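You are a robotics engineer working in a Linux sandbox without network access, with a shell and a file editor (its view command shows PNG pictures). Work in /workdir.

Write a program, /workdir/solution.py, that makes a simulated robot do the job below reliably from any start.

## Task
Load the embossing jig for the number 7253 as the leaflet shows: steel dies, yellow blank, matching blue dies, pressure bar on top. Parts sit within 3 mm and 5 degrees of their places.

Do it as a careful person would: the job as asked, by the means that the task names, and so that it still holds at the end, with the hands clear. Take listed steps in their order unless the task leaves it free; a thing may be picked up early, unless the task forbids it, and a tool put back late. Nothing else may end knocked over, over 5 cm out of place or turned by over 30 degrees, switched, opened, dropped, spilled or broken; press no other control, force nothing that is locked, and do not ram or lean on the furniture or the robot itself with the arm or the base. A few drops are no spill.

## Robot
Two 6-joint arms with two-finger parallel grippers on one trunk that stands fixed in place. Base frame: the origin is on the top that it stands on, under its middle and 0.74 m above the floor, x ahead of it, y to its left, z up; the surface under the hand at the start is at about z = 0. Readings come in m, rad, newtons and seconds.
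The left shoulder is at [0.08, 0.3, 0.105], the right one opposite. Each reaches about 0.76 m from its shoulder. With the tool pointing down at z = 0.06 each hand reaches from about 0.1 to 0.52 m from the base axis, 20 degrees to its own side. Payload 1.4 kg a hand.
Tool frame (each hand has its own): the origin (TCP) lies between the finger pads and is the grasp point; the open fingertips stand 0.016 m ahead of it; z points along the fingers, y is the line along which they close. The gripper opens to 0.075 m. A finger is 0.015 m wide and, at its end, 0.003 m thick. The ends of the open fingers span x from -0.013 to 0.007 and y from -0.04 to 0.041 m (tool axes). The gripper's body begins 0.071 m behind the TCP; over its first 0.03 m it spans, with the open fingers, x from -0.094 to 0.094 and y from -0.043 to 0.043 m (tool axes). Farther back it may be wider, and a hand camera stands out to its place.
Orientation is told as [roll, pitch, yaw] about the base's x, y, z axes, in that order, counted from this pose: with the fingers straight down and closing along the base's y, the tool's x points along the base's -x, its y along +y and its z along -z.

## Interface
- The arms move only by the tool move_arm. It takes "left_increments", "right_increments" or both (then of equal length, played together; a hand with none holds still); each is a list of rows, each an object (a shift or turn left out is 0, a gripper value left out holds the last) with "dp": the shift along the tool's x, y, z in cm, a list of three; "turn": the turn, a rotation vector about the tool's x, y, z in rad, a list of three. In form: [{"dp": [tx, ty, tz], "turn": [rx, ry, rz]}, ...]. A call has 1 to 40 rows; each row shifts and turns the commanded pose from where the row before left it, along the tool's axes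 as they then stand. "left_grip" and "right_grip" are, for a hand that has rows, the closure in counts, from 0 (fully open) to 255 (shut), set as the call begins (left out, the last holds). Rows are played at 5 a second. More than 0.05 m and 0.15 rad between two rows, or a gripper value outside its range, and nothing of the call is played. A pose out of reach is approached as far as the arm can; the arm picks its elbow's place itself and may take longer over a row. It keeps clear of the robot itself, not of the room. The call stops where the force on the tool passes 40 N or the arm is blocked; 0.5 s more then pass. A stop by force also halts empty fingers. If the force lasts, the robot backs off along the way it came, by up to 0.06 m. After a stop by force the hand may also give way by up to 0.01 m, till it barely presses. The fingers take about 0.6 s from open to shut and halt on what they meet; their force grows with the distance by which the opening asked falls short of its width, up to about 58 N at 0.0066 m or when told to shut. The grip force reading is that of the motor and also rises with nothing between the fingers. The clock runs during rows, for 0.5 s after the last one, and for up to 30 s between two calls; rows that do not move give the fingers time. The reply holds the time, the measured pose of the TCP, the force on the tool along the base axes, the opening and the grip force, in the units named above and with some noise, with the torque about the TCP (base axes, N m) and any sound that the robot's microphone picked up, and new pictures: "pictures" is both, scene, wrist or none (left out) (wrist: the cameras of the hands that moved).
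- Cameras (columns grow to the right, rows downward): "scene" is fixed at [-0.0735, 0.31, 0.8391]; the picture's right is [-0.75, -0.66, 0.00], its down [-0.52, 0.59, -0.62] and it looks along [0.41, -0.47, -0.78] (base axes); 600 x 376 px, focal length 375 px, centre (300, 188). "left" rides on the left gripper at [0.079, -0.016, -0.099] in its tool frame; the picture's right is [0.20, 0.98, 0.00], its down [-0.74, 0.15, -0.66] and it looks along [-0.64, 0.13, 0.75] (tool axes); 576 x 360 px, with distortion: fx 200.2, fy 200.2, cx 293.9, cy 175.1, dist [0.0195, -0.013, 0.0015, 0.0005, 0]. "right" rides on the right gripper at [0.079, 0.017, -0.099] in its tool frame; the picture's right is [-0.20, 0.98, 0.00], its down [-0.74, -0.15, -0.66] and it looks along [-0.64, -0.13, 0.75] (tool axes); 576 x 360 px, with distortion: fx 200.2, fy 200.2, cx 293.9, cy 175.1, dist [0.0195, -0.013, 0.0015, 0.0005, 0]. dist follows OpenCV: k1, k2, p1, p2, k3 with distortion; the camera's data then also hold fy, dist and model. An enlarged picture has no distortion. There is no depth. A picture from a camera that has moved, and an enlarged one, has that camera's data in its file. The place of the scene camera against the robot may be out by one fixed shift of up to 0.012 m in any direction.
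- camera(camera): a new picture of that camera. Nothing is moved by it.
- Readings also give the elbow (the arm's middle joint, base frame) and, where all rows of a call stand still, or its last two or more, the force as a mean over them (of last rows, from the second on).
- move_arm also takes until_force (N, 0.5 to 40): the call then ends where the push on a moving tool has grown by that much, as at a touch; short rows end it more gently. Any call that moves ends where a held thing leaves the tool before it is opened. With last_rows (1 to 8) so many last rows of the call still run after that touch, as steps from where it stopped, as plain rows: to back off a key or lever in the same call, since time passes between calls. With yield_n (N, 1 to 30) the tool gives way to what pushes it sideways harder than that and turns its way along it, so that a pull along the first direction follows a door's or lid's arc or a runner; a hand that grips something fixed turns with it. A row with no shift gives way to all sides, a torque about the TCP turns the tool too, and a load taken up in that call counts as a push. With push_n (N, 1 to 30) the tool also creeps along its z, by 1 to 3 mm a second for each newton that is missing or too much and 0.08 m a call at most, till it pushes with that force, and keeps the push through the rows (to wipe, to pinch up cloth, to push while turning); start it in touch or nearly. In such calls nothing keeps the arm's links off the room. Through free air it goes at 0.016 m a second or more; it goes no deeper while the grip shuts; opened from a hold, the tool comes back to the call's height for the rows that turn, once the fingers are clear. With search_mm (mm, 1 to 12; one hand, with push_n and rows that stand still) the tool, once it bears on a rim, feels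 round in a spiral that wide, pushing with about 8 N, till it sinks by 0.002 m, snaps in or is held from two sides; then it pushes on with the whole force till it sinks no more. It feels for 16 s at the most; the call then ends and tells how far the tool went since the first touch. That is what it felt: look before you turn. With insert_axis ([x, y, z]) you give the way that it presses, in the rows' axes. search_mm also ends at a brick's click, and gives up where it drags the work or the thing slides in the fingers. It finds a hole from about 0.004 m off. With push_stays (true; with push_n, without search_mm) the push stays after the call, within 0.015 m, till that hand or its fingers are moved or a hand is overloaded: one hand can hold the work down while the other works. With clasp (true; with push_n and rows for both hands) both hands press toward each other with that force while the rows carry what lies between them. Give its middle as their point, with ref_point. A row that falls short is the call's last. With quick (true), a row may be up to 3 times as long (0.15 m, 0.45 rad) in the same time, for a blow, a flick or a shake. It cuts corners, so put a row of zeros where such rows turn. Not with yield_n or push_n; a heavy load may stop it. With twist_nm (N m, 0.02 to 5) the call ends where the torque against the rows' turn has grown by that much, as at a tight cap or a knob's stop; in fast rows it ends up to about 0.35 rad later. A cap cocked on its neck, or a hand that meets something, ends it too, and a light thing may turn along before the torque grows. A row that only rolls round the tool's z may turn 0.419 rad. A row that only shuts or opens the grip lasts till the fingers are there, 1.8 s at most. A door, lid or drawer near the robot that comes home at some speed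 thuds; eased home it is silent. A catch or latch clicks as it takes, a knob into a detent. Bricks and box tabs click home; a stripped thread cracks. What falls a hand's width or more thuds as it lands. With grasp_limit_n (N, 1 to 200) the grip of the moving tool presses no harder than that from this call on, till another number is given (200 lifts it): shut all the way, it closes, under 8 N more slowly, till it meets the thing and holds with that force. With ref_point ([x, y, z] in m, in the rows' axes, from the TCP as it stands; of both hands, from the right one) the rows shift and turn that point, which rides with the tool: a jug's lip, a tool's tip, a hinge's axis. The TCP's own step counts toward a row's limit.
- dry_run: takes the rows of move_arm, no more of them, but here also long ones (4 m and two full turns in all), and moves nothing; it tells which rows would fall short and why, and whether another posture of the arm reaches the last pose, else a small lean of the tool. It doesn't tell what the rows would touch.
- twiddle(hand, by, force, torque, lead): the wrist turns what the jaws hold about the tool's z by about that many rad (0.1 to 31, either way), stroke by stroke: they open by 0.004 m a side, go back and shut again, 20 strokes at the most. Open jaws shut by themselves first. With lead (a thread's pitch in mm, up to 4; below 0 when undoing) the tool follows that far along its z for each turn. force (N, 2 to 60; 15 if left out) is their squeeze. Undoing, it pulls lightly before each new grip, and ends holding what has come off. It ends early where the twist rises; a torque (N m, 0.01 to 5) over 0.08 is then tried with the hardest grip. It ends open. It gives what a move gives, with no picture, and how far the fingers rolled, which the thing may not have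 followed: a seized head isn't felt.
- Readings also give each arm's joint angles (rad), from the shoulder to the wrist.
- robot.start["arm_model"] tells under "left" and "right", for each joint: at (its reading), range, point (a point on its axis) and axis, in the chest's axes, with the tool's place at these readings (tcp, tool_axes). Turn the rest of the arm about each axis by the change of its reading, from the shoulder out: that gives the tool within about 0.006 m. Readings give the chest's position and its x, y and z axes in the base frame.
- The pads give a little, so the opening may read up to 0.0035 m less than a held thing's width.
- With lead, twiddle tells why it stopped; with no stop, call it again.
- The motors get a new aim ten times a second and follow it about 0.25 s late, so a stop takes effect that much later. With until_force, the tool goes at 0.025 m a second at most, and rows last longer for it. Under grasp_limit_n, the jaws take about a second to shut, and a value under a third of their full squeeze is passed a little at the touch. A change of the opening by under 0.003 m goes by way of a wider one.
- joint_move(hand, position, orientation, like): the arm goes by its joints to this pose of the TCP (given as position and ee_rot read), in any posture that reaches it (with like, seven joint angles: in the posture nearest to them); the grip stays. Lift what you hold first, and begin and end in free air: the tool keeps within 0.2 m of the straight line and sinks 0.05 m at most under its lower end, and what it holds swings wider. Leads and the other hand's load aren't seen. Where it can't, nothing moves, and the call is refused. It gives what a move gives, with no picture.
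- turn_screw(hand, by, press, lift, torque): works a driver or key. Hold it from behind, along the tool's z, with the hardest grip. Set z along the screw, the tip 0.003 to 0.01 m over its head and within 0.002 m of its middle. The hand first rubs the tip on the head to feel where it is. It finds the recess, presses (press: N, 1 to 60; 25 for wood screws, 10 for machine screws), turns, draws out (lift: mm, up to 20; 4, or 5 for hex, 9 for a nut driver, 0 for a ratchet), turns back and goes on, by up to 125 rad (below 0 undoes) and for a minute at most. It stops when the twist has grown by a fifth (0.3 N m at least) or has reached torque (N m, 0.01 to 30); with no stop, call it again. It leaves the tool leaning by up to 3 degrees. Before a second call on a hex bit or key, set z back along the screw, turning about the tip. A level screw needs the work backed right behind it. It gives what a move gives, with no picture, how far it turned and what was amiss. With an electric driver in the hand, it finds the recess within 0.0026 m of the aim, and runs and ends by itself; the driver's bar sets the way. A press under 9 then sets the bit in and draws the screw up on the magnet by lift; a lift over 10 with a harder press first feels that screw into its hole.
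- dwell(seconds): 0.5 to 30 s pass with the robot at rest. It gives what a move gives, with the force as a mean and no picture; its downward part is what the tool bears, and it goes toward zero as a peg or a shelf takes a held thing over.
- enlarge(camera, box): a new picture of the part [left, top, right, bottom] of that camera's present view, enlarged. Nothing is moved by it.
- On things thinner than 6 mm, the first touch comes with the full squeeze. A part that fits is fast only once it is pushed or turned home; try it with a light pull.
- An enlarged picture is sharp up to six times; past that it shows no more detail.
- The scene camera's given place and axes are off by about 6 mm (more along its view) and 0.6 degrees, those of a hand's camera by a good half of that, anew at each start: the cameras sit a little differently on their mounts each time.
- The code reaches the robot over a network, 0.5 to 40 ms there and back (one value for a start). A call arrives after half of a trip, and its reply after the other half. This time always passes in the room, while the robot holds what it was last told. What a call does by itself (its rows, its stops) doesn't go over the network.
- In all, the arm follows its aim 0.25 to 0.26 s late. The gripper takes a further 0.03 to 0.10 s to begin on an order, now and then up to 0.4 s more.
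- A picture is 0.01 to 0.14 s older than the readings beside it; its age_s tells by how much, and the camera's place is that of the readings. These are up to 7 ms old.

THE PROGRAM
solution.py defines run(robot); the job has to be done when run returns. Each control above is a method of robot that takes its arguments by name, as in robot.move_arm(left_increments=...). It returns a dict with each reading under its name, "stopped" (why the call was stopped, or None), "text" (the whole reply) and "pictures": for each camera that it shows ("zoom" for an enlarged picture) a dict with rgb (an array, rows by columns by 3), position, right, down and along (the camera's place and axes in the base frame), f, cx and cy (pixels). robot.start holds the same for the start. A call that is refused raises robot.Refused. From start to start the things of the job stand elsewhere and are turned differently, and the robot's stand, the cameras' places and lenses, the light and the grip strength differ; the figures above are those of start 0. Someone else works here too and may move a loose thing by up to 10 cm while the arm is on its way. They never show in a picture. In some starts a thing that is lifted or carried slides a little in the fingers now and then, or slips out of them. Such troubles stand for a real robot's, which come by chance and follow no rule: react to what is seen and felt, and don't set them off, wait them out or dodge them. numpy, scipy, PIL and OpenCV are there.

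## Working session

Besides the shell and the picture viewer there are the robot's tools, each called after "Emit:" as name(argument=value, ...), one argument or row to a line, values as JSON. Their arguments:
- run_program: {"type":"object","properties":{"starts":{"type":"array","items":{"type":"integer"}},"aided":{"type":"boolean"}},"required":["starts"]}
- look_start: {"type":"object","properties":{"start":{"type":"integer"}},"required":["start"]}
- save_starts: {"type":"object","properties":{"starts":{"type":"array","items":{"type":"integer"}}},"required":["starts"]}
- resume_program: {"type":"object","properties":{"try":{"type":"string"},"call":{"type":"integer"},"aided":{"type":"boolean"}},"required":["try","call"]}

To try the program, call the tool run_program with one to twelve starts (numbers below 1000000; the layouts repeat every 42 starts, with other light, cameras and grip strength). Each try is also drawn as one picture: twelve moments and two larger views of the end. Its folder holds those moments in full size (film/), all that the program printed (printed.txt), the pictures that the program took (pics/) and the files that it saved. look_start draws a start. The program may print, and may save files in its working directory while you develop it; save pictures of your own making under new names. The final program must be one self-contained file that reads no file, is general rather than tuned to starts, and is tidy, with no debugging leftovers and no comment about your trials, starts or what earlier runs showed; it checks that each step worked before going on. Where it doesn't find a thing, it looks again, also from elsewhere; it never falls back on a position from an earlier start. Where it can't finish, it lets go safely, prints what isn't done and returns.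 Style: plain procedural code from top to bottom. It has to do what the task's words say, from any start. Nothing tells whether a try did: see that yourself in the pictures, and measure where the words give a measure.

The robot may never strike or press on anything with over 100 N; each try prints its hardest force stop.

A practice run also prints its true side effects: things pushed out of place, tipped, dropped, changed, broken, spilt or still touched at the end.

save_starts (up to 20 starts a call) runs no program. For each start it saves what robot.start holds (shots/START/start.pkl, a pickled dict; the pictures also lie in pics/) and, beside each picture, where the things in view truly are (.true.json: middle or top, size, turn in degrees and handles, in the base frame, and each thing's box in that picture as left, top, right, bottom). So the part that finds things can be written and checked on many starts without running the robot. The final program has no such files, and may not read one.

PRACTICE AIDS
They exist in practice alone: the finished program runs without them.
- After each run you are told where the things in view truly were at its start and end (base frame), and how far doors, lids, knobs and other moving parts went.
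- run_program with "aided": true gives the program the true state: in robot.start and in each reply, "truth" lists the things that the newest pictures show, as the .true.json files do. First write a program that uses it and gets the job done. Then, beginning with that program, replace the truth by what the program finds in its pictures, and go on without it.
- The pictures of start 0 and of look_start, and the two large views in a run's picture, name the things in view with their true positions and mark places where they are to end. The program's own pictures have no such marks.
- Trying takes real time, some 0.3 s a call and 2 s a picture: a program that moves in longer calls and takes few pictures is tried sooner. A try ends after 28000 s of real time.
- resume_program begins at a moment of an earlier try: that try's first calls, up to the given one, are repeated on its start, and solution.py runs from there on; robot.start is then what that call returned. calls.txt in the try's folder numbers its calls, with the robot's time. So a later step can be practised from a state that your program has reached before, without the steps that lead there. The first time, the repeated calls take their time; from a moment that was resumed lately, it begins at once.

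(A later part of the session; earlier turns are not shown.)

```bash
cd /workdir/dev; ls; wc -l src/*.py; cat build.sh; cat drop.py; cat opt.py
```

```text
build.sh
dbg.py
drop.py
dry.pkl
e1.py
e10.py
e2.py
e3.py
e4.py
e5.py
e6.py
e7.py
e8.py
e9.py
ed.py
exp1.py
exp2.py
fit0.py
held.pkl
k.pkl
k1.py
k2.py
k3.py
k4.py
k5.py
kin.py
ld.py
mont.py
o1.png
o2.png
opt.py
opt2.py
plot.py
show.py
sol.py
solution_dbg_021.py
src
src_v1
src_v2
src_v3
src_v4
src_v5
src_v6
src_v7
src_v8
st_0.pkl
st_1.pkl
st_10.pkl
st_11.pkl
st_15.pkl
st_16.pkl
st_17.pkl
st_2.pkl
st_20.pkl
st_21.pkl
st_21b.pkl
st_3.pkl
st_4.pkl
st_5.pkl
st_7.pkl
t1.py
t10.py
t11.py
t2.py
t3.py
t3b.py
t4.py
t5.py
t6.py
t7.py
t8.py
t9.py
tum.py
u1.py
u10.py
u2.py
u3.py
u4.py
u5.py
u6.py
u7.py
u8.py
u9.py
util.py
v1.py
v2.py
v3.py
v4.py
v5.py
w1.py
w2.py
w3.py
x1.py
x2.py
y1.py
y2.py
y3.py
y4.py
y5.py
z1.py
z10.py
z11.py
z12.py
z13.py
z14.py
z15.py
z16.py
z17.py
z18.py
z19.py
z2.py
z20.py
z21.py
z22.py
z23.py
z24.py
z25.py
z26.py
z27.py
z28.py
z29.py
z3.py
z30.py
z31.py
z32.py
z33.py
z34.py
z4.py
z5.py
z6.py
z7.py
z8.py
z9.py
   209 src/a_geometry.py
   496 src/b_vision.py
   230 src/c_motion.py
   470 src/d_plan.py
   271 src/e_job.py
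   347 src/f_run.py
  2023 total
#!/bin/bash
# build.sh [extra dev files]
cd /workdir/dev; cat src/[a-z]_*.py > sol.py; cat sol.py "$@" > ../solution.py

_rng = np.random.default_rng(); _DROP = {'blank': 1, 'bar': 1, **{n: 1 for n in _rng.choice([n for n in ORDER if ' ' in n], 2, replace=False)}}
_travel = travel
def travel(bot, hand, goal, width=None):
    h = bot.held
    if not (h and _DROP.get(h.name)): return _travel(bot, hand, goal, width)
    path = way_to(bot, hand, goal, width)
    if path is None: return _travel(bot, hand, goal, width)
    _DROP[h.name] -= 1; path = thinned(path, 0.016); k = min(int(_rng.integers(5, 20)), len(path) - 3)
    move(bot, hand, path[:k], width, step=0.04, rest=0, free=False)
    move(bot, hand, path[k:k + 3], h.span + 0.01, step=0.04, free=False)
    _p('DROP', h.name, _fmt(tool_pose(bot, hand) @ h.pose)); grip(bot, hand, 0.0); bot.arms[hand].adrift = True
    raise Trouble('test drop')
VERBOSE=1; STOP=None; BUDGET=1800
```

```bash
cd /workdir/dev; cat src/a_geometry.py src/b_vision.py
```

```text
"""Loads the embossing jig: steel dies, yellow blank, blue dies, pressure bar.

The hand cameras find the things and measure their poses by fitting edge models to the pictures. Each part is
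picked up, turned or handed over by way of the table where the arms need that, steered over its pins by sight
and lowered. Lengths are in metres, angles in radians, poses are 4 x 4 matrices in the base frame.
"""
from contextlib import suppress
from functools import lru_cache
from itertools import compress, product
from types import SimpleNamespace

import cv2
import numpy as np
from scipy.spatial.transform import Rotation

# ---------------------------------------------------------------- the things
# A thing's frame has its origin under its middle. A part's x runs across it and its y along it, toward the top
# of the digit. The jig's x runs along it and its y away from the yellow stripe.

NUMBER, DIES = '7253', ('steel', 'blue')
ORDER = ['steel ' + d for d in NUMBER] + ['blank'] + ['blue ' + d for d in NUMBER] + ['bar']
SIZE = {'jig': (0.29, 0.1, 0.016), 'steel': (0.032, 0.068, 0.014), 'blue': (0.032, 0.068, 0.014),
        'blank': (0.045, 0.22, 0.001), 'bar': (0.018, 0.26, 0.014)}
COLOUR = {'jig': 'green', 'steel': 'grey', 'blue': 'blue', 'blank': 'yellow', 'bar': 'red'}
SEAT = {'steel': 0.016, 'blank': 0.032, 'blue': 0.033, 'bar': 0.047}
FEET, BATTEN, RELIEF, PIN_TOP, POST_TOP = 0.005, 0.018, 0.002, 0.045, 0.066
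# Holes as (y, radius); pins and posts as (x, y, radius, radius of the tip, top).
HOLES = {kind: [(0.02645, 0.0032), (-0.02553, 0.0022)] for kind in DIES}
HOLES['bar'] = [(0.117, 0.0055), (-0.117, 0.0055)]
PINS = [(x, y, radius, tip, PIN_TOP) for x in (-0.075, -0.025, 0.025, 0.075)
        for y, radius, tip in ((0.02645, 0.0027, 0.0017), (-0.02553, 0.00175, 0.001))]
PINS += [(x, 0.0, 0.00465, 0.0032, POST_TOP) for x in (-0.117, 0.117)]
# Outlines of the digits, anticlockwise, in tenths of a millimetre.
DIGITS = {
    '7': """102,149 -102,149 -102,100 45,100 2,33 -32,-29 -53,-94 -58,-149 3,-149 7,-103 18,-57 30,-25 52,21
            102,102""",
    '2': """-57,138 -73,127 -87,111 -97,88 -100,69 -44,65 -35,86 -24,99 -7,105 10,105 23,101 34,91 39,78 39,55
            32,38 23,26 3,6 -51,-38 -90,-84 -104,-109 -104,-149 103,-149 103,-104 -33,-104 -19,-79 9,-54 62,-11
            86,19 94,34 98,51 97,87 89,109 81,120 65,134 49,142 20,150 -25,148""",
    '5': """-88,149 -98,-16 -42,-16 -33,-7 -18,1 -9,3 15,1 30,-7 39,-18 46,-38 46,-57 38,-82 26,-94 10,-101
            -11,-102 -32,-95 -41,-86 -50,-68 -106,-73 -101,-95 -93,-110 -76,-128 -47,-143 -17,-150 13,-150
            43,-142 71,-127 88,-109 98,-92 105,-69 106,-28 98,1 85,21 73,32 54,43 26,50 -4,49 -41,34 -36,106
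            89,106 89,149""",
    '3': """12,150 -24,147 -56,137 -84,113 -93,98 -99,69 -45,65 -37,86 -25,97 -10,103 3,103 23,98 31,90 38,74
            36,49 22,33 8,27 -31,24 -31,-21 7,-21 32,-31 44,-48 45,-69 39,-86 23,-99 -5,-103 -30,-94 -42,-80
            -48,-63 -105,-67 -102,-85 -93,-106 -84,-119 -63,-136 -37,-146 -19,-150 29,-148 59,-139 76,-128
            89,-115 103,-80 104,-59 101,-41 88,-19 76,-9 44,5 76,23 87,36 96,63 96,83 84,115 67,132 45,143"""}
DIGITS = {d: np.array([p.split(',') for p in text.split()], float) / 1e4 for d, text in DIGITS.items()}

# ---------------------------------------------------------------- the arms
# Joints: turn of the base, shoulder, elbow, wrist pitch, wrist side tilt, roll.

HANDS = ('left', 'right')
SIDE = {'left': 1, 'right': -1}
BASE = {hand: np.array([0.06, 0.3 * SIDE[hand], 0.105]) for hand in HANDS}
SHOULDER, UPPER_ARM, FOREARM, KINK, WRIST = 0.02, 0.264, np.hypot(0.245, 0.06), np.arctan2(0.06, 0.245), 0.074
TOOL = np.array([0.044, 0.0, 0.1663])
LIMITS = np.array([[-2.58, 2.58], [-1.536, 2.059], [KINK + 0.15, 3.054], [-1.536, 1.536], [-1.535, 1.535],
                   [-2.059, 2.059]])
DOWN = np.diag([-1.0, 1.0, -1.0])
FRICTION = np.radians([0.08, 0.42, 0.45, 0.17, 0.14, 0.15])
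OPEN = 0.075


def rotation(vector):
    return cv2.Rodrigues(np.asarray(vector, float).reshape(3, 1))[0]


def turn_of(matrix):
    return Rotation.from_matrix(matrix[:3, :3]).as_rotvec()


def rx(angle):
    return rotation([angle, 0, 0])


def ry(angle):
    return rotation([0, angle, 0])


def rz(angle):
    return rotation([0, 0, angle])


def pose(axes=np.eye(3), place=(0, 0, 0)):
    result = np.eye(4)
    result[:3, :3], result[:3, 3] = axes, place
    return result


def inverse(frame):
    return pose(frame[:3, :3].T, -frame[:3, :3].T @ frame[:3, 3])


def apply(frame, points):
    return np.asarray(points, float) @ frame[:3, :3].T + frame[:3, 3]


def shifted(frame, shift):
    return pose(frame[:3, :3], frame[:3, 3] + shift)


def raised(frame, height):
    return shifted(frame, [0, 0, height])


def distance(a, b):
    return np.linalg.norm(a[:3, 3] - b[:3, 3])


def yaw_of(frame):
    return np.arctan2(frame[1, 0], frame[0, 0])


def tilt_of(frame):
    return np.arccos(np.clip(frame[2, 2], -1, 1))


def lying(x, y, z, yaw):
    return pose(rz(yaw), [x, y, z])


def wrap(angle):
    return (angle + np.pi) % (2 * np.pi) - np.pi


def unit(vectors):
    return vectors / (np.linalg.norm(vectors, axis=-1, keepdims=True) + 1e-12)


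def ramp(value, zero, one):
    return np.clip((value - zero) / (one - zero), 0, 1)


def kind_of(name):
    return name.split()[0]


def corners(name, margin=0.0):
    width, length, height = SIZE[kind_of(name)]
    return np.array(list(product((-width / 2 - margin, width / 2 + margin),
                                 (-length / 2 - margin, length / 2 + margin), (0, height))))


def middle_of(name):
    return pose(place=[0, 0, SIZE[kind_of(name)][2] / 2])


def flips(name, frame):
    """The four poses of a part that fill the same box."""
    return [frame @ middle_of(name) @ pose(np.diag(signs)) @ inverse(middle_of(name))
            for signs in ((1, 1, 1), (-1, -1, 1), (1, -1, -1), (-1, 1, -1))]


def face_up(frame):
    """Which face of a thing at this pose is uppermost: 1, 2, 3 for its x, y, z, below zero for the opposite ones."""
    axis = int(abs(frame[2, :3]).argmax())
    return (axis + 1) * int(np.sign(frame[2, axis]))


@lru_cache(None)
def stance(name, face):
    """A frame like a thing's own, and its size in it, for the thing standing with this face up."""
    size, up = np.array(SIZE[kind_of(name)]), np.eye(3)[abs(face) - 1] * np.sign(face)
    across = np.eye(3)[0 if abs(face) == 3 else 2]
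    axes = np.c_[across, np.cross(up, across), up]
    return pose(axes, middle_of(name)[:3, 3] - up * size[abs(face) - 1] / 2), abs(size @ axes)


def foot_of(name, frame):
    return frame @ stance(name, face_up(frame))[0]


def settled(name, frame, z):
    """The pose at which a thing stands level, at height z, on the face that is lowest now."""
    foot = foot_of(name, frame)
    return lying(*foot[:2, 3], z, yaw_of(foot)) @ inverse(foot) @ frame


def slots(name):
    """The poses in the jig's frame that are right for a part."""
    kind = kind_of(name)
    if kind in DIES:
        return [lying(0.05 * (NUMBER.index(name[-1]) - 1.5), 0, SEAT[kind], 0)]
    return [lying(0, 0, SEAT[kind], yaw) for yaw in (np.pi / 2, -np.pi / 2)]


def forward(hand, joints):
    base, shoulder, elbow, wrist, side, roll = joints
    forearm, pitch = shoulder + elbow - KINK, shoulder + elbow + wrist - np.pi
    out = SHOULDER + UPPER_ARM * np.sin(shoulder) + FOREARM * np.sin(forearm) - WRIST * np.sin(pitch)
    up = UPPER_ARM * np.cos(shoulder) + FOREARM * np.cos(forearm) - WRIST * np.cos(pitch)
    axes = rz(base) @ ry(pitch) @ rx(side) @ rz(roll) @ DOWN
    return pose(axes, BASE[hand] + [out * np.cos(base), out * np.sin(base), up] + axes @ TOOL)


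def joints_for(hand, tool):
    """The joints for a tool pose; beyond its reach the arm is stretched toward it."""
    wrist = tool[:3, 3] - tool[:3, :3] @ TOOL - BASE[hand]
    base = np.arctan2(wrist[1], wrist[0])
    axes = rz(-base) @ tool[:3, :3] @ DOWN
    side, pitch = -np.arcsin(np.clip(axes[1, 2], -1, 1)), np.arctan2(axes[0, 2], axes[2, 2])
    out, up = np.hypot(wrist[0], wrist[1]) - SHOULDER + WRIST * np.sin(pitch), wrist[2] + WRIST * np.cos(pitch)
    bend = np.arccos(np.clip((out ** 2 + up ** 2 - UPPER_ARM ** 2 - FOREARM ** 2) / (2 * UPPER_ARM * FOREARM), -1, 1))
    shoulder = np.arctan2(out, up) - np.arctan2(FOREARM * np.sin(bend), UPPER_ARM + FOREARM * np.cos(bend))
    return np.array([base, shoulder, bend + KINK, np.pi + pitch - shoulder - bend - KINK, side,
                     np.arctan2(axes[1, 0], axes[1, 1])])


# ---------------------------------------------------------------- pictures

def picture_pose(picture):
    u, _, vt = np.linalg.svd(np.array([picture['right'], picture['down'], picture['along']], float).T)
    return pose(u @ vt, picture['position'])


def make_view(picture, camera_pose, cast):
    """A picture with its camera and a map for each colour; the table sets the white balance, kept in cast."""
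    rgb = picture['rgb'].astype(np.float32)
    log = np.log(cv2.GaussianBlur(rgb, (0, 0), 0.7) + 6)
    u, v, light = log[..., 0] - log[..., 1], log[..., 2] - log[..., 1], log.mean(2)
    wood = (u > 0.15) & (u < 0.6) & (v < -0.15) & (v > -0.65) & (log[..., 1] > 3.6)
    if wood.mean() > 0.3:
        cast[:] = np.clip([np.median(u[wood]) - 0.33, np.median(v[wood]) + 0.38], -0.1, 0.1)
    u, v = u - cast[0], v - cast[1]
    light = light - (np.median(light[wood]) if wood.mean() > 0.08 else np.log(100))
    neutral = ramp(np.maximum(abs(u - 0.02), abs(v + 0.03)), 0.22, 0.13)
    maps = {'green': ramp(-u - v, 0.1, 0.24) * ramp(u, 0.14, 0.02) * ramp(v, -0.7, -0.55),
            'yellow': ramp(v, -0.6, -0.85) * ramp(u, 0.5, 0.38) * ramp(light, -0.35, -0.1),
            'red': ramp(u + 0.85 * v, 0.18, 0.4) * ramp(u, 0.3, 0.45),
            'blue': ramp(v - u, 0.25, 0.55),
            'grey': neutral * ramp(light, 0.5, 0.25),
            'white': neutral * ramp(light, 0.15, 0.45),
            'table': ramp(u, 0.14, 0.22) * ramp(v, -0.14, -0.24) * ramp(v, -0.8, -0.65) * ramp(u + 0.85 * v, 0.3, 0.18)}
    return SimpleNamespace(rgb=rgb, maps={name: m.astype(np.float32) for name, m in maps.items()}, pose=camera_pose,
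                           f=picture['f'], centre=np.array([picture['cx'], picture['cy']]),
                           clear=np.ones(rgb.shape[:2], np.float32))


def project(view, points):
    local = (np.asarray(points) - view.pose[:3, 3]) @ view.pose[:3, :3]
    return view.f * local[..., :2] / np.maximum(local[..., 2:], 1e-3) + view.centre


def sample(image, pixels):
    at = np.clip(pixels - 0.5, -1e4, 1e4).astype(np.float32)
    return cv2.remap(image, at[..., 0], at[..., 1], cv2.INTER_LINEAR)


def cover(view, points):
    """Marks what a convex body hides in the picture."""
    local = (points - view.pose[:3, 3]) @ view.pose[:3, :3]
    pixels = np.clip(project(view, points[local[:, 2] > 0.005]), -2e4, 2e4).astype(np.int32)
    if len(pixels) > 2:
        cv2.fillConvexPoly(view.clear, cv2.convexHull(pixels), 0)


def cover_hand(view, tool, opening):
    """Marks what the fingers and the gripper's body hide. A finger's front edge stands back from its pad."""
    sections = [(0.0165, -0.009, 0.0075, 0.0045, 0), (-0.005, -0.016, 0.010, 0.008, 0),
                (-0.052, -0.04, 0.015, 0.026, 0.003), (-0.078, -0.09, 0.015, 0.026, 0.0035)]
    for side, pair in product((-1, 1), zip(sections, sections[1:])):
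        cover(view, apply(tool, [(x, side * (opening / 2 + y), z) for z, back, front, thick, recess in pair
                                 for x, y in ((back, 0), (back, thick), (front, recess), (front, thick))]))
    cover(view, apply(tool, list(product((-0.09, 0.02), (-0.05, 0.05), (-0.073, -0.16)))))


# ---------------------------------------------------------------- edge models and their fit

def trace(polygon, z, step, trim=0.0):
    """Points along an anticlockwise polygon, with their outward normals."""
    points, normals = [], []
    for a, b in zip(polygon, np.roll(polygon, -1, 0)):
        length, along = np.linalg.norm(b - a) - 2 * trim, unit(b - a)
        count = max(1, round(length / step))
        for s in trim + (np.arange(count) + 0.5) / count * length:
            points.append([*(a + along * s), z])
            normals.append([along[1], -along[0], 0])
    return np.array(points), np.array(normals)


def rectangle(width, length):
    return np.array([(-1, -1), (1, -1), (1, 1), (-1, 1)]) * [width / 2, length / 2]


@lru_cache(None)
def outlines(name, face):
    """The edges of the face that is up, in the frame of that stance, and the markings on the thing's own top."""
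    kind = kind_of(name)
    (width, length, tall), height = stance(name, face)[1], SIZE[kind][2]
    lines = {'top': trace(rectangle(width, length), tall, 0.002 if kind in DIES else 0.003, min(0.004, width / 4))}
    if kind == 'jig':
        lines['stripe'] = trace(rectangle(0.2, 0.006) + [0, -0.045], height, 0.003, 0.001)
    if kind in HOLES:
        ring = np.array([[np.cos(a), np.sin(a), 0] for a in np.arange(20) * np.pi / 10])
        lines['holes'] = (np.vstack([[0, y, height] + radius * ring for y, radius in HOLES[kind]]),
                          np.vstack([-ring, -ring]))
    if kind == 'steel':
        lines['digit'] = trace(DIGITS[name[-1]], height + RELIEF, 0.0015)
    if kind == 'blue':
        points, normals = trace(DIGITS[name[-1]], height, 0.0015, 0.0002)
        lines['digit'] = (points + 0.001 * normals, -normals)
    return lines


def flat_edge(points, normals, colour, rule):
    return points, np.cross([0, 0, 1], normals), normals, colour, rule


def body_edges(name, face, eye):
    """The outline of a thing's body, and the creases within it, for an eye in the frame of its stance."""
    colour, rounding = COLOUR[kind_of(name)], 0.0012 if name == 'jig' else 0.0
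    points, normals = outlines(name, face)['top']
    ahead, tangents = ((eye - points) * normals).sum(1), np.cross([0, 0, 1], normals)
    near, rim = ahead > 0, points - rounding * (normals + [0, 0, 1])
    rim[near, 2] = 0.0003 if kind_of(name) in DIES else 0.6 * rounding
    out = unit(np.cross(tangents, rim - eye))
    out *= np.sign((out * (normals + np.outer(np.where(near, -1, 1), [0, 0, 1]))).sum(1))[:, None]
    rim += rounding * out
    apart = ahead * points[:, 2] > 0.002 * np.linalg.norm(eye - points, axis=1)
    apart &= kind_of(name) not in DIES or face != 3
    found = [(rim[part], tangents[part], out[part], colour, rule) for part, rule in ((~near, 'rim'), (near, 'foot'))]
    found.append(flat_edge((points - 0.3 * rounding * (normals + [0, 0, 1]))[apart], normals[apart], colour, 'crease'))
    width, length, tall = stance(name, face)[1]
    for corner in rectangle(width, length) if abs(face) < 3 else []:
        if np.prod((eye[:2] - corner) * corner) < 0:
            upright = np.array([[*corner, z] for z in np.arange(0.003, tall - 0.002, 0.001)])
            out = unit(np.cross([0, 0, 1], upright - eye))
            found.append((upright, 0 * out + [0, 0, 1], out * np.sign(out[0, :2] @ np.sign(corner)), colour, 'foot'))
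< truncated lines 330-455 >
...ag(1 / np.square(spread)) @ axes.T
    scales = [view.f / np.linalg.norm(view.pose[:3, 3] - guess[:3, 3]) for view in views]
    for level in doubt * 0.65 ** np.arange(int(np.log(doubt * max(scales) / 2) / np.log(1 / 0.65)) + 3):
        reaches = [np.clip(level * scale, 2, 40) for scale in scales]
        blocks = [edge_rows(view, name, frame, reach, riders, screens, pinned) for view, reach in zip(views, reaches)]
        rows, reach = np.vstack(blocks), np.repeat(reaches, [len(block) for block in blocks])
        if len(rows) < 30:
            return SimpleNamespace(pose=guess, quality=0.0, ends=0.0)
        slopes, offsets, sure, worth = rows[:, :6], *rows[:, 6:].T
        done, step = np.r_[frame[:3, 3] - guess[:3, 3], turn_of(frame[:3, :3] @ guess[:3, :3].T)], np.zeros(6)
        for width in (0.6, 0.4, 0.3, 0.3, 0.3):
            weight = sure * worth / (1 + ((offsets - slopes @ step) / (width * reach)) ** 2) ** 2 * 4 / reach ** 2
            information = slopes.T @ (slopes * weight[:, None])
            step = np.linalg.solve(information + prior, slopes.T @ (weight * offsets) - prior @ done)
        frame = pose(rotation(step[3:]) @ frame[:3, :3], frame[:3, 3] + step[:3])
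    good, worth = (sure > 0.2) & (abs(offsets - slopes @ step) < 1), np.minimum(worth, 8)
    ends = worth * (abs(slopes[:, :3] @ frame[:3, :2]).argmax(1) == (name != 'jig'))
    return SimpleNamespace(pose=frame, quality=np.average(good, weights=worth), ends=(good @ ends + 0.5) / (ends.sum() + 1),
                           error=np.linalg.inv(information + np.eye(6)))


def fit(views, name, guess, spread, doubt, riders={}, screens={}, pinned=False):
    """The pose near the guess at which a thing's edges lie on those in the pictures, and the share of them that do.

    spread is how far it may be shifted along and turned about the guess's axes, doubt how far its edges may be.
    riders are parts that sit on the thing (in its frame), screens are parts that may hide it. A pinned part
    has pins in its holes. A long thing whose sides fit is slid along them till its ends fit too.
    """
    first = best = match_edges(views, name, guess, spread, doubt, riders, screens, pinned)
    if kind_of(name) not in DIES and first.quality > 0.5 and not (pinned and name == 'bar'):
        for shift in (0.008, -0.008, 0.018, -0.018, 0.03, -0.03):
            if best.ends < 0.48:
                slid = shifted(first.pose, shift * first.pose[:3, int(name != 'jig')])
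                found = match_edges(views, name, slid, spread, 0.006, riders, screens, pinned)
                best = found if found.ends > max(best.ends, 0.3) + 0.1 and found.quality > first.quality - 0.02 else best
    if name == 'jig':
        best.quality *= 0.6 + 0.4 * ramp(best.ends, 0.3, 0.5)
    return best


# ---------------------------------------------------------------- finding things in a picture

def ground(centre, half, step, z):
    """A grid of points on a level plane; its rows run along y and its columns along x."""
    x, y = (c + np.arange(-round(h / step), round(h / step) + 1) * step for c, h in zip(centre, half))
    return np.dstack([*np.meshgrid(x, y), np.full((len(y), len(x)), z)])


def disc(diameter):
    return cv2.getStructuringElement(cv2.MORPH_ELLIPSE, (diameter | 1,) * 2)


def overhead(view, image, grid):
    """An image of the view as it lies on the grid, without what is hidden or seen too flat."""
    rays = grid - view.pose[:3, 3]
    steep = -rays[..., 2] > 0.3 * np.linalg.norm(rays, axis=2)
    return sample(image * view.clear, project(view, grid)) * steep


def long_guesses(view, name, z):
    """Poses of the patches that have the colour and the size of the jig, the blank or the bar."""
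    grid = ground((0.4, 0), (0.6, 1.0), 0.002, z + SIZE[name][2] / 2)
    patch = (overhead(view, view.maps[COLOUR[name]], grid) > 0.5).astype(np.uint8)
    patch = cv2.morphologyEx(patch, cv2.MORPH_CLOSE, disc(9))
    guesses, (short, long) = [], sorted(SIZE[name][:2])
    for contour in cv2.findContours(patch, cv2.RETR_EXTERNAL, cv2.CHAIN_APPROX_SIMPLE)[0]:
        (x, y), (a, b), angle = cv2.minAreaRect(grid[contour[:, 0, 1], contour[:, 0, 0], :2].astype(np.float32))
        if 0.8 < max(a, b) / long < 1.3 and 0.7 * short < min(a, b) < 1.25 * short + 0.025:
            yaw = np.radians(angle) + (0 if (a > b) == (name == 'jig') else np.pi / 2)
            guesses.append(lying(x, y, z, yaw))
    return guesses


def shows_stripe(view, frame):
    """Whether the yellow stripe shows on the side where a jig at this pose has it, and not on the other."""
    band = ground((0, -0.045), (0.094, 0.002), 0.002, SIZE['jig'][2])
    own, other = (overhead(view, view.maps['yellow'], apply(frame, band * [1, side, 1])).mean() for side in (1, -1))
    return own > 0.08 + 3 * other


def turned_patch(polygon, degrees, step, half):
    """A picture, 2 * half + 1 pixels wide, of a polygon turned about its middle."""
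    points = polygon @ rz(np.radians(degrees))[:2, :2].T / step + half
    return cv2.fillPoly(np.zeros((2 * half + 1,) * 2, np.float32), [np.round(points * 16).astype(np.int32)], 1.0, shift=4)


def die_shade(view, kind):
    return np.minimum(view.maps['grey'] + view.maps['white'], 1) if kind == 'steel' else view.maps['blue']


def die_spots(view, kind):
    """Places within the arms' reach where a patch of a die's size and colour lies on the bare table."""
    grid = ground((0.42, 0), (0.42, 1.05), 0.003, 0.012)
    body, table, score = overhead(view, die_shade(view, kind), grid), overhead(view, view.maps['table'], grid), 0
    for degrees in range(0, 180, 15):
        top, gap, wide = (turned_patch(rectangle(0.026 + more, 0.06 + more), degrees, 0.003, 20)
                          for more in (0, 0.024, 0.04))
        around = cv2.filter2D(table, -1, (wide - gap) / (wide - gap).sum())
        score = np.maximum(score, cv2.filter2D(body, -1, top / top.sum()) * ramp(around, 0.5, 0.85))
    score *= np.min([np.linalg.norm(grid[..., :2] - base[:2], axis=2) for base in BASE.values()], 0) < 0.8
    score, spots = score * (score >= cv2.dilate(score, disc(13))), []
    while score.max() > 0.35 and len(spots) < 6:
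        spots.append(grid.reshape(-1, 3)[score.argmax()] * [1, 1, 0])
        score *= np.linalg.norm(grid - spots[-1], axis=2) > 0.04
    return spots


def pattern_size(kind):
    """The size of a pixel of a thing's pattern, and how many of them lie on each side of its middle."""
    step = 0.001 if kind in DIES else 0.002
    return step, round(np.hypot(*SIZE[kind][:2]) / 2 / step) + 6


@lru_cache(None)
def pattern(name, face, degrees):
    """A picture of the face that is up: high on the body, low around it and on a die's digit."""
    kind = kind_of(name)
    (step, half), (width, length, _) = pattern_size(kind), stance(name, face)[1]
    top, mask = (turned_patch(rectangle(width + more, length + more), degrees, step, half) for more in (-step, 12 * step))
    if (kind, face) in (('steel', 3), ('blue', 3), ('blue', -3)):
        digit = DIGITS[name[-1]] * [1, np.sign(face)]
        top -= turned_patch(digit, degrees, step, half) * (2 if kind == 'steel' else 1.5)
    top = cv2.GaussianBlur(top, (0, 0), 1.0)
    top = (top - top[mask > 0].mean()) * mask
    return top / np.linalg.norm(top)


def best_match(view, names, guess, reach, turns):
    """(score, name, pose) for the name, shift and turn (in degrees) of the guess that match the picture best."""
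    kind, face = kind_of(names[0]), face_up(guess)
    (step, half), (foot, size) = pattern_size(kind), stance(names[0], face)
    grid = ground((0, 0), (reach + half * step,) * 2, step, size[2] + (kind == 'steel') * RELIEF / 2)
    world, grid = apply(guess @ foot, grid), grid[half:-half, half:-half, :2]
    body = overhead(view, view.maps[COLOUR[kind]], world)
    if kind == 'blue':
        blue = overhead(view, view.rgb[..., 2], world)
        top = np.percentile(blue[body > 0.5], 70) if (body > 0.5).any() else 255
        body = body * ramp(blue, 0.4 * top + 1, 0.9 * top + 2)
    else:
        body = body - overhead(view, view.maps['white' if kind == 'steel' else 'table'], world)
    ranked, near = [], 1 - 1.5 * np.linalg.norm(grid, axis=2)
    for name, degrees in product(names, turns):
        match = near * cv2.matchTemplate(body.astype(np.float32), pattern(name, face, degrees), cv2.TM_CCORR)
        ranked.append((match.max(), name, degrees, *grid.reshape(-1, 2)[match.argmax()]))
    score, name, degrees, x, y = max(ranked)
    return score, name, guess @ foot @ lying(x, y, 0, np.radians(degrees)) @ inverse(foot)


def grain(image, faint):
    """The edges in a colour image as two maps, which hold their strength and their doubled direction."""
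    slope = sum((cv2.Sobel(layer, -1, 1, 0) + 1j * cv2.Sobel(layer, -1, 0, 1)) ** 2 for layer in cv2.split(image))
    slope /= abs(slope) + (8 * faint) ** 2
    return np.float32(np.dstack([slope.real, slope.imag]))


def box_pattern(screen, place, box, axes):
    """The grain and the shape of a box that is turned so, as an eye that looks straight at it sees it."""
    faces = np.zeros((3, 2 * screen.centre + 1, 2 * screen.centre + 1), np.uint8)
    for face, sides, away in zip(faces, box.T, screen.pose[:3, 2] @ axes):
        pixels = project(screen, place + box[sides * away <= 0] @ axes.T)
        cv2.fillConvexPoly(face, cv2.convexHull(np.int32(16 * pixels)), 255, cv2.LINE_AA, 4)
    lines, shape = grain(np.dstack(faces) / 255, 0.3), np.minimum(faces.sum(0) / 255, 1)
    ring = cv2.dilate(shape, disc(7)) - shape
    return np.float32(np.dstack([lines / np.linalg.norm(lines, axis=2).sum(),
                                 0.5 * shape / shape.sum() - 0.25 * ring / ring.sum()]))


def tumbled_dies(view, name, place, reach, others):
    """Poses of any tilt near a place at which a die's box matches the picture; others are known dies like it."""
    step, half, eye = 0.0015, 30, view.pose[:3, 3]
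    ray, depth = unit(place - eye), np.linalg.norm(place - eye)
    right = unit(np.cross(view.pose[:3, 1], ray))
    screen = SimpleNamespace(pose=pose(np.c_[right, np.cross(ray, right), ray], eye), f=depth / step, centre=half)
    grid = apply(screen.pose, ground((0, 0), (reach + half * step,) * 2, step, depth))
    pixels, points = project(view, grid), grid[half:-half, half:-half].reshape(-1, 3)
    clear = cv2.erode(sample(view.clear, pixels), disc(3))
    body = sample(die_shade(view, kind_of(name)), pixels) * clear
    for other, frame in others.items():
        body[hidden(2 * grid.reshape(-1, 3) - eye, eye, other, frame).reshape(body.shape)] *= 0.5
    light = np.log(sample(cv2.GaussianBlur(view.rgb, (0, 0), 0.3 + 0.3 * view.f / screen.f), pixels) + 20)
    lines = grain(light, 0.06) * (clear * cv2.dilate(body, disc(5)))[..., None]
    image, ranked = np.dstack([cv2.GaussianBlur(lines, (0, 0), 0.8), body]), []
    for yaw, pitch, roll in product(np.arange(18) * np.pi / 18, (0, 0.3, -0.3, 0.65, -0.65, 1.4), np.arange(8) * np.pi / 8):
        axes = rz(yaw) @ rx(pitch) @ ry(roll)
        match = cv2.matchTemplate(image, box_pattern(screen, place, corners(name) - middle_of(name)[:3, 3], axes),
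                                  cv2.TM_CCORR)
        ranked.append((match.max(), pose(axes, points[match.argmax()])))
    found = []
    for _, frame in sorted(ranked, key=lambda entry: -entry[0])[:300]:
        if sum(distance(frame, other) < 0.015 for other in found) < 8:
            found.append(frame)
    return [flip for frame in found[:28] for flip in flips(name, frame @ inverse(middle_of(name)))]


def tumbled_strips(view, name, place, reach):
    """Poses near a place for the blank or the bar: its best match at several heights, tilted this way and that."""
    level = [best_match(view, [name], lying(*place[:2], z, 0), reach, range(0, 180, 3)) for z in (0, 0.018, 0.036, 0.055)]
    rolls = (0, np.pi / 2) if name == 'bar' else (0, -0.5, 0.5)
    return [frame @ middle_of(name) @ pose(rx(pitch) @ ry(roll)) @ inverse(middle_of(name))
            for _, _, frame in sorted(level, key=lambda match: -match[0])[:3]
            for pitch, roll in product((0, -0.12, 0.12, -0.25, 0.25), rolls)]


@lru_cache(None)
def marking(name):
    """A grid on a die's top and how light the die is there: a bright digit, or a dark digit and dark holes."""
    blue = kind_of(name) == 'blue'
    grid = ground((0, 0), (0.013, 0.031 if blue else 0.018), 0.0005, 0.014 if blue else 0.0155)
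    shape = cv2.fillPoly(np.zeros(grid.shape[:2], np.float32),
                         [np.round((DIGITS[name[-1]] - grid[0, 0, :2]) * 2000).astype(np.int32)], 1.0)
    if blue:
        shape = -cv2.dilate(shape, disc(5))
        for y, radius in HOLES['blue']:
            shape[np.linalg.norm(grid[..., :2] - [0, y], axis=2) < radius] = -1
    return grid, cv2.GaussianBlur(shape, (0, 0), 1.5)


def read_digit(view, kind, frame):
    """(agreement, name, pose) for the digit that a die shows, and the way round at which the die then lies."""
    readings = [(0.0, kind, frame)]
    for digit, turned in product(NUMBER, flips(kind, frame)):
        grid, shape = marking(f'{kind} {digit}')
        side = facing(kind, apply(inverse(turned), view.pose[:3, 3]))
        pixels = project(view, apply(turned, grid * [1, 1, side > 0]))
        seen = sample(view.clear, pixels) > 0.99
        if seen.mean() > 0.6 and (side > 0 or (side, kind) == (-1, 'blue')):
            channel = 2 if kind == 'blue' or face_up(turned) == 3 else 0
            light, shape = sample(view.rgb[..., channel], pixels)[seen], shape[seen]
            readings.append((unit(light - light.mean()) @ unit(shape - shape.mean()), f'{kind} {digit}', turned))
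    return max(readings, key=lambda reading: reading[0])


def fingertip(view, point):
    """The direction, in the camera's axes, of a fingertip that shows against the table near this point."""
    size = int(0.016 * view.f / np.linalg.norm(point - view.pose[:3, 3]))
    left, top = np.maximum(project(view, point) - size, 0).astype(int)
    window = np.s_[top:top + 2 * size, left:left + 2 * size]
    table, warmth = view.maps['table'][window] > 0.5, view.rgb[window][..., 0] - view.rgb[window][..., 2]
    if table.mean() < 0.4:
        return None
    cool = cv2.resize(warmth, None, fx=4, fy=4, interpolation=cv2.INTER_CUBIC) < 0.55 * np.median(warmth[table])
    labels = cv2.connectedComponents(cool.astype(np.uint8))[1]
    rows, columns = np.nonzero(labels == 1 + np.bincount(labels[-1], minlength=2)[1:].argmax())
    millimetre = size / 4
    widths = [np.sum(rows == rows.min(initial=10000) + int(depth * millimetre)) / millimetre for depth in (1, 4, 7)]
    if not (2.5 < widths[0] < 5 and 5 < widths[1] < 8.5 and 7.5 < widths[2] < 12.5):
        return None
    pixel = [left + (columns[rows < rows.min() + 1.3 * millimetre].mean() + 0.5) / 4, top + rows.min() / 4]
    return unit(np.r_[(pixel - view.centre) / view.f, 1])
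```

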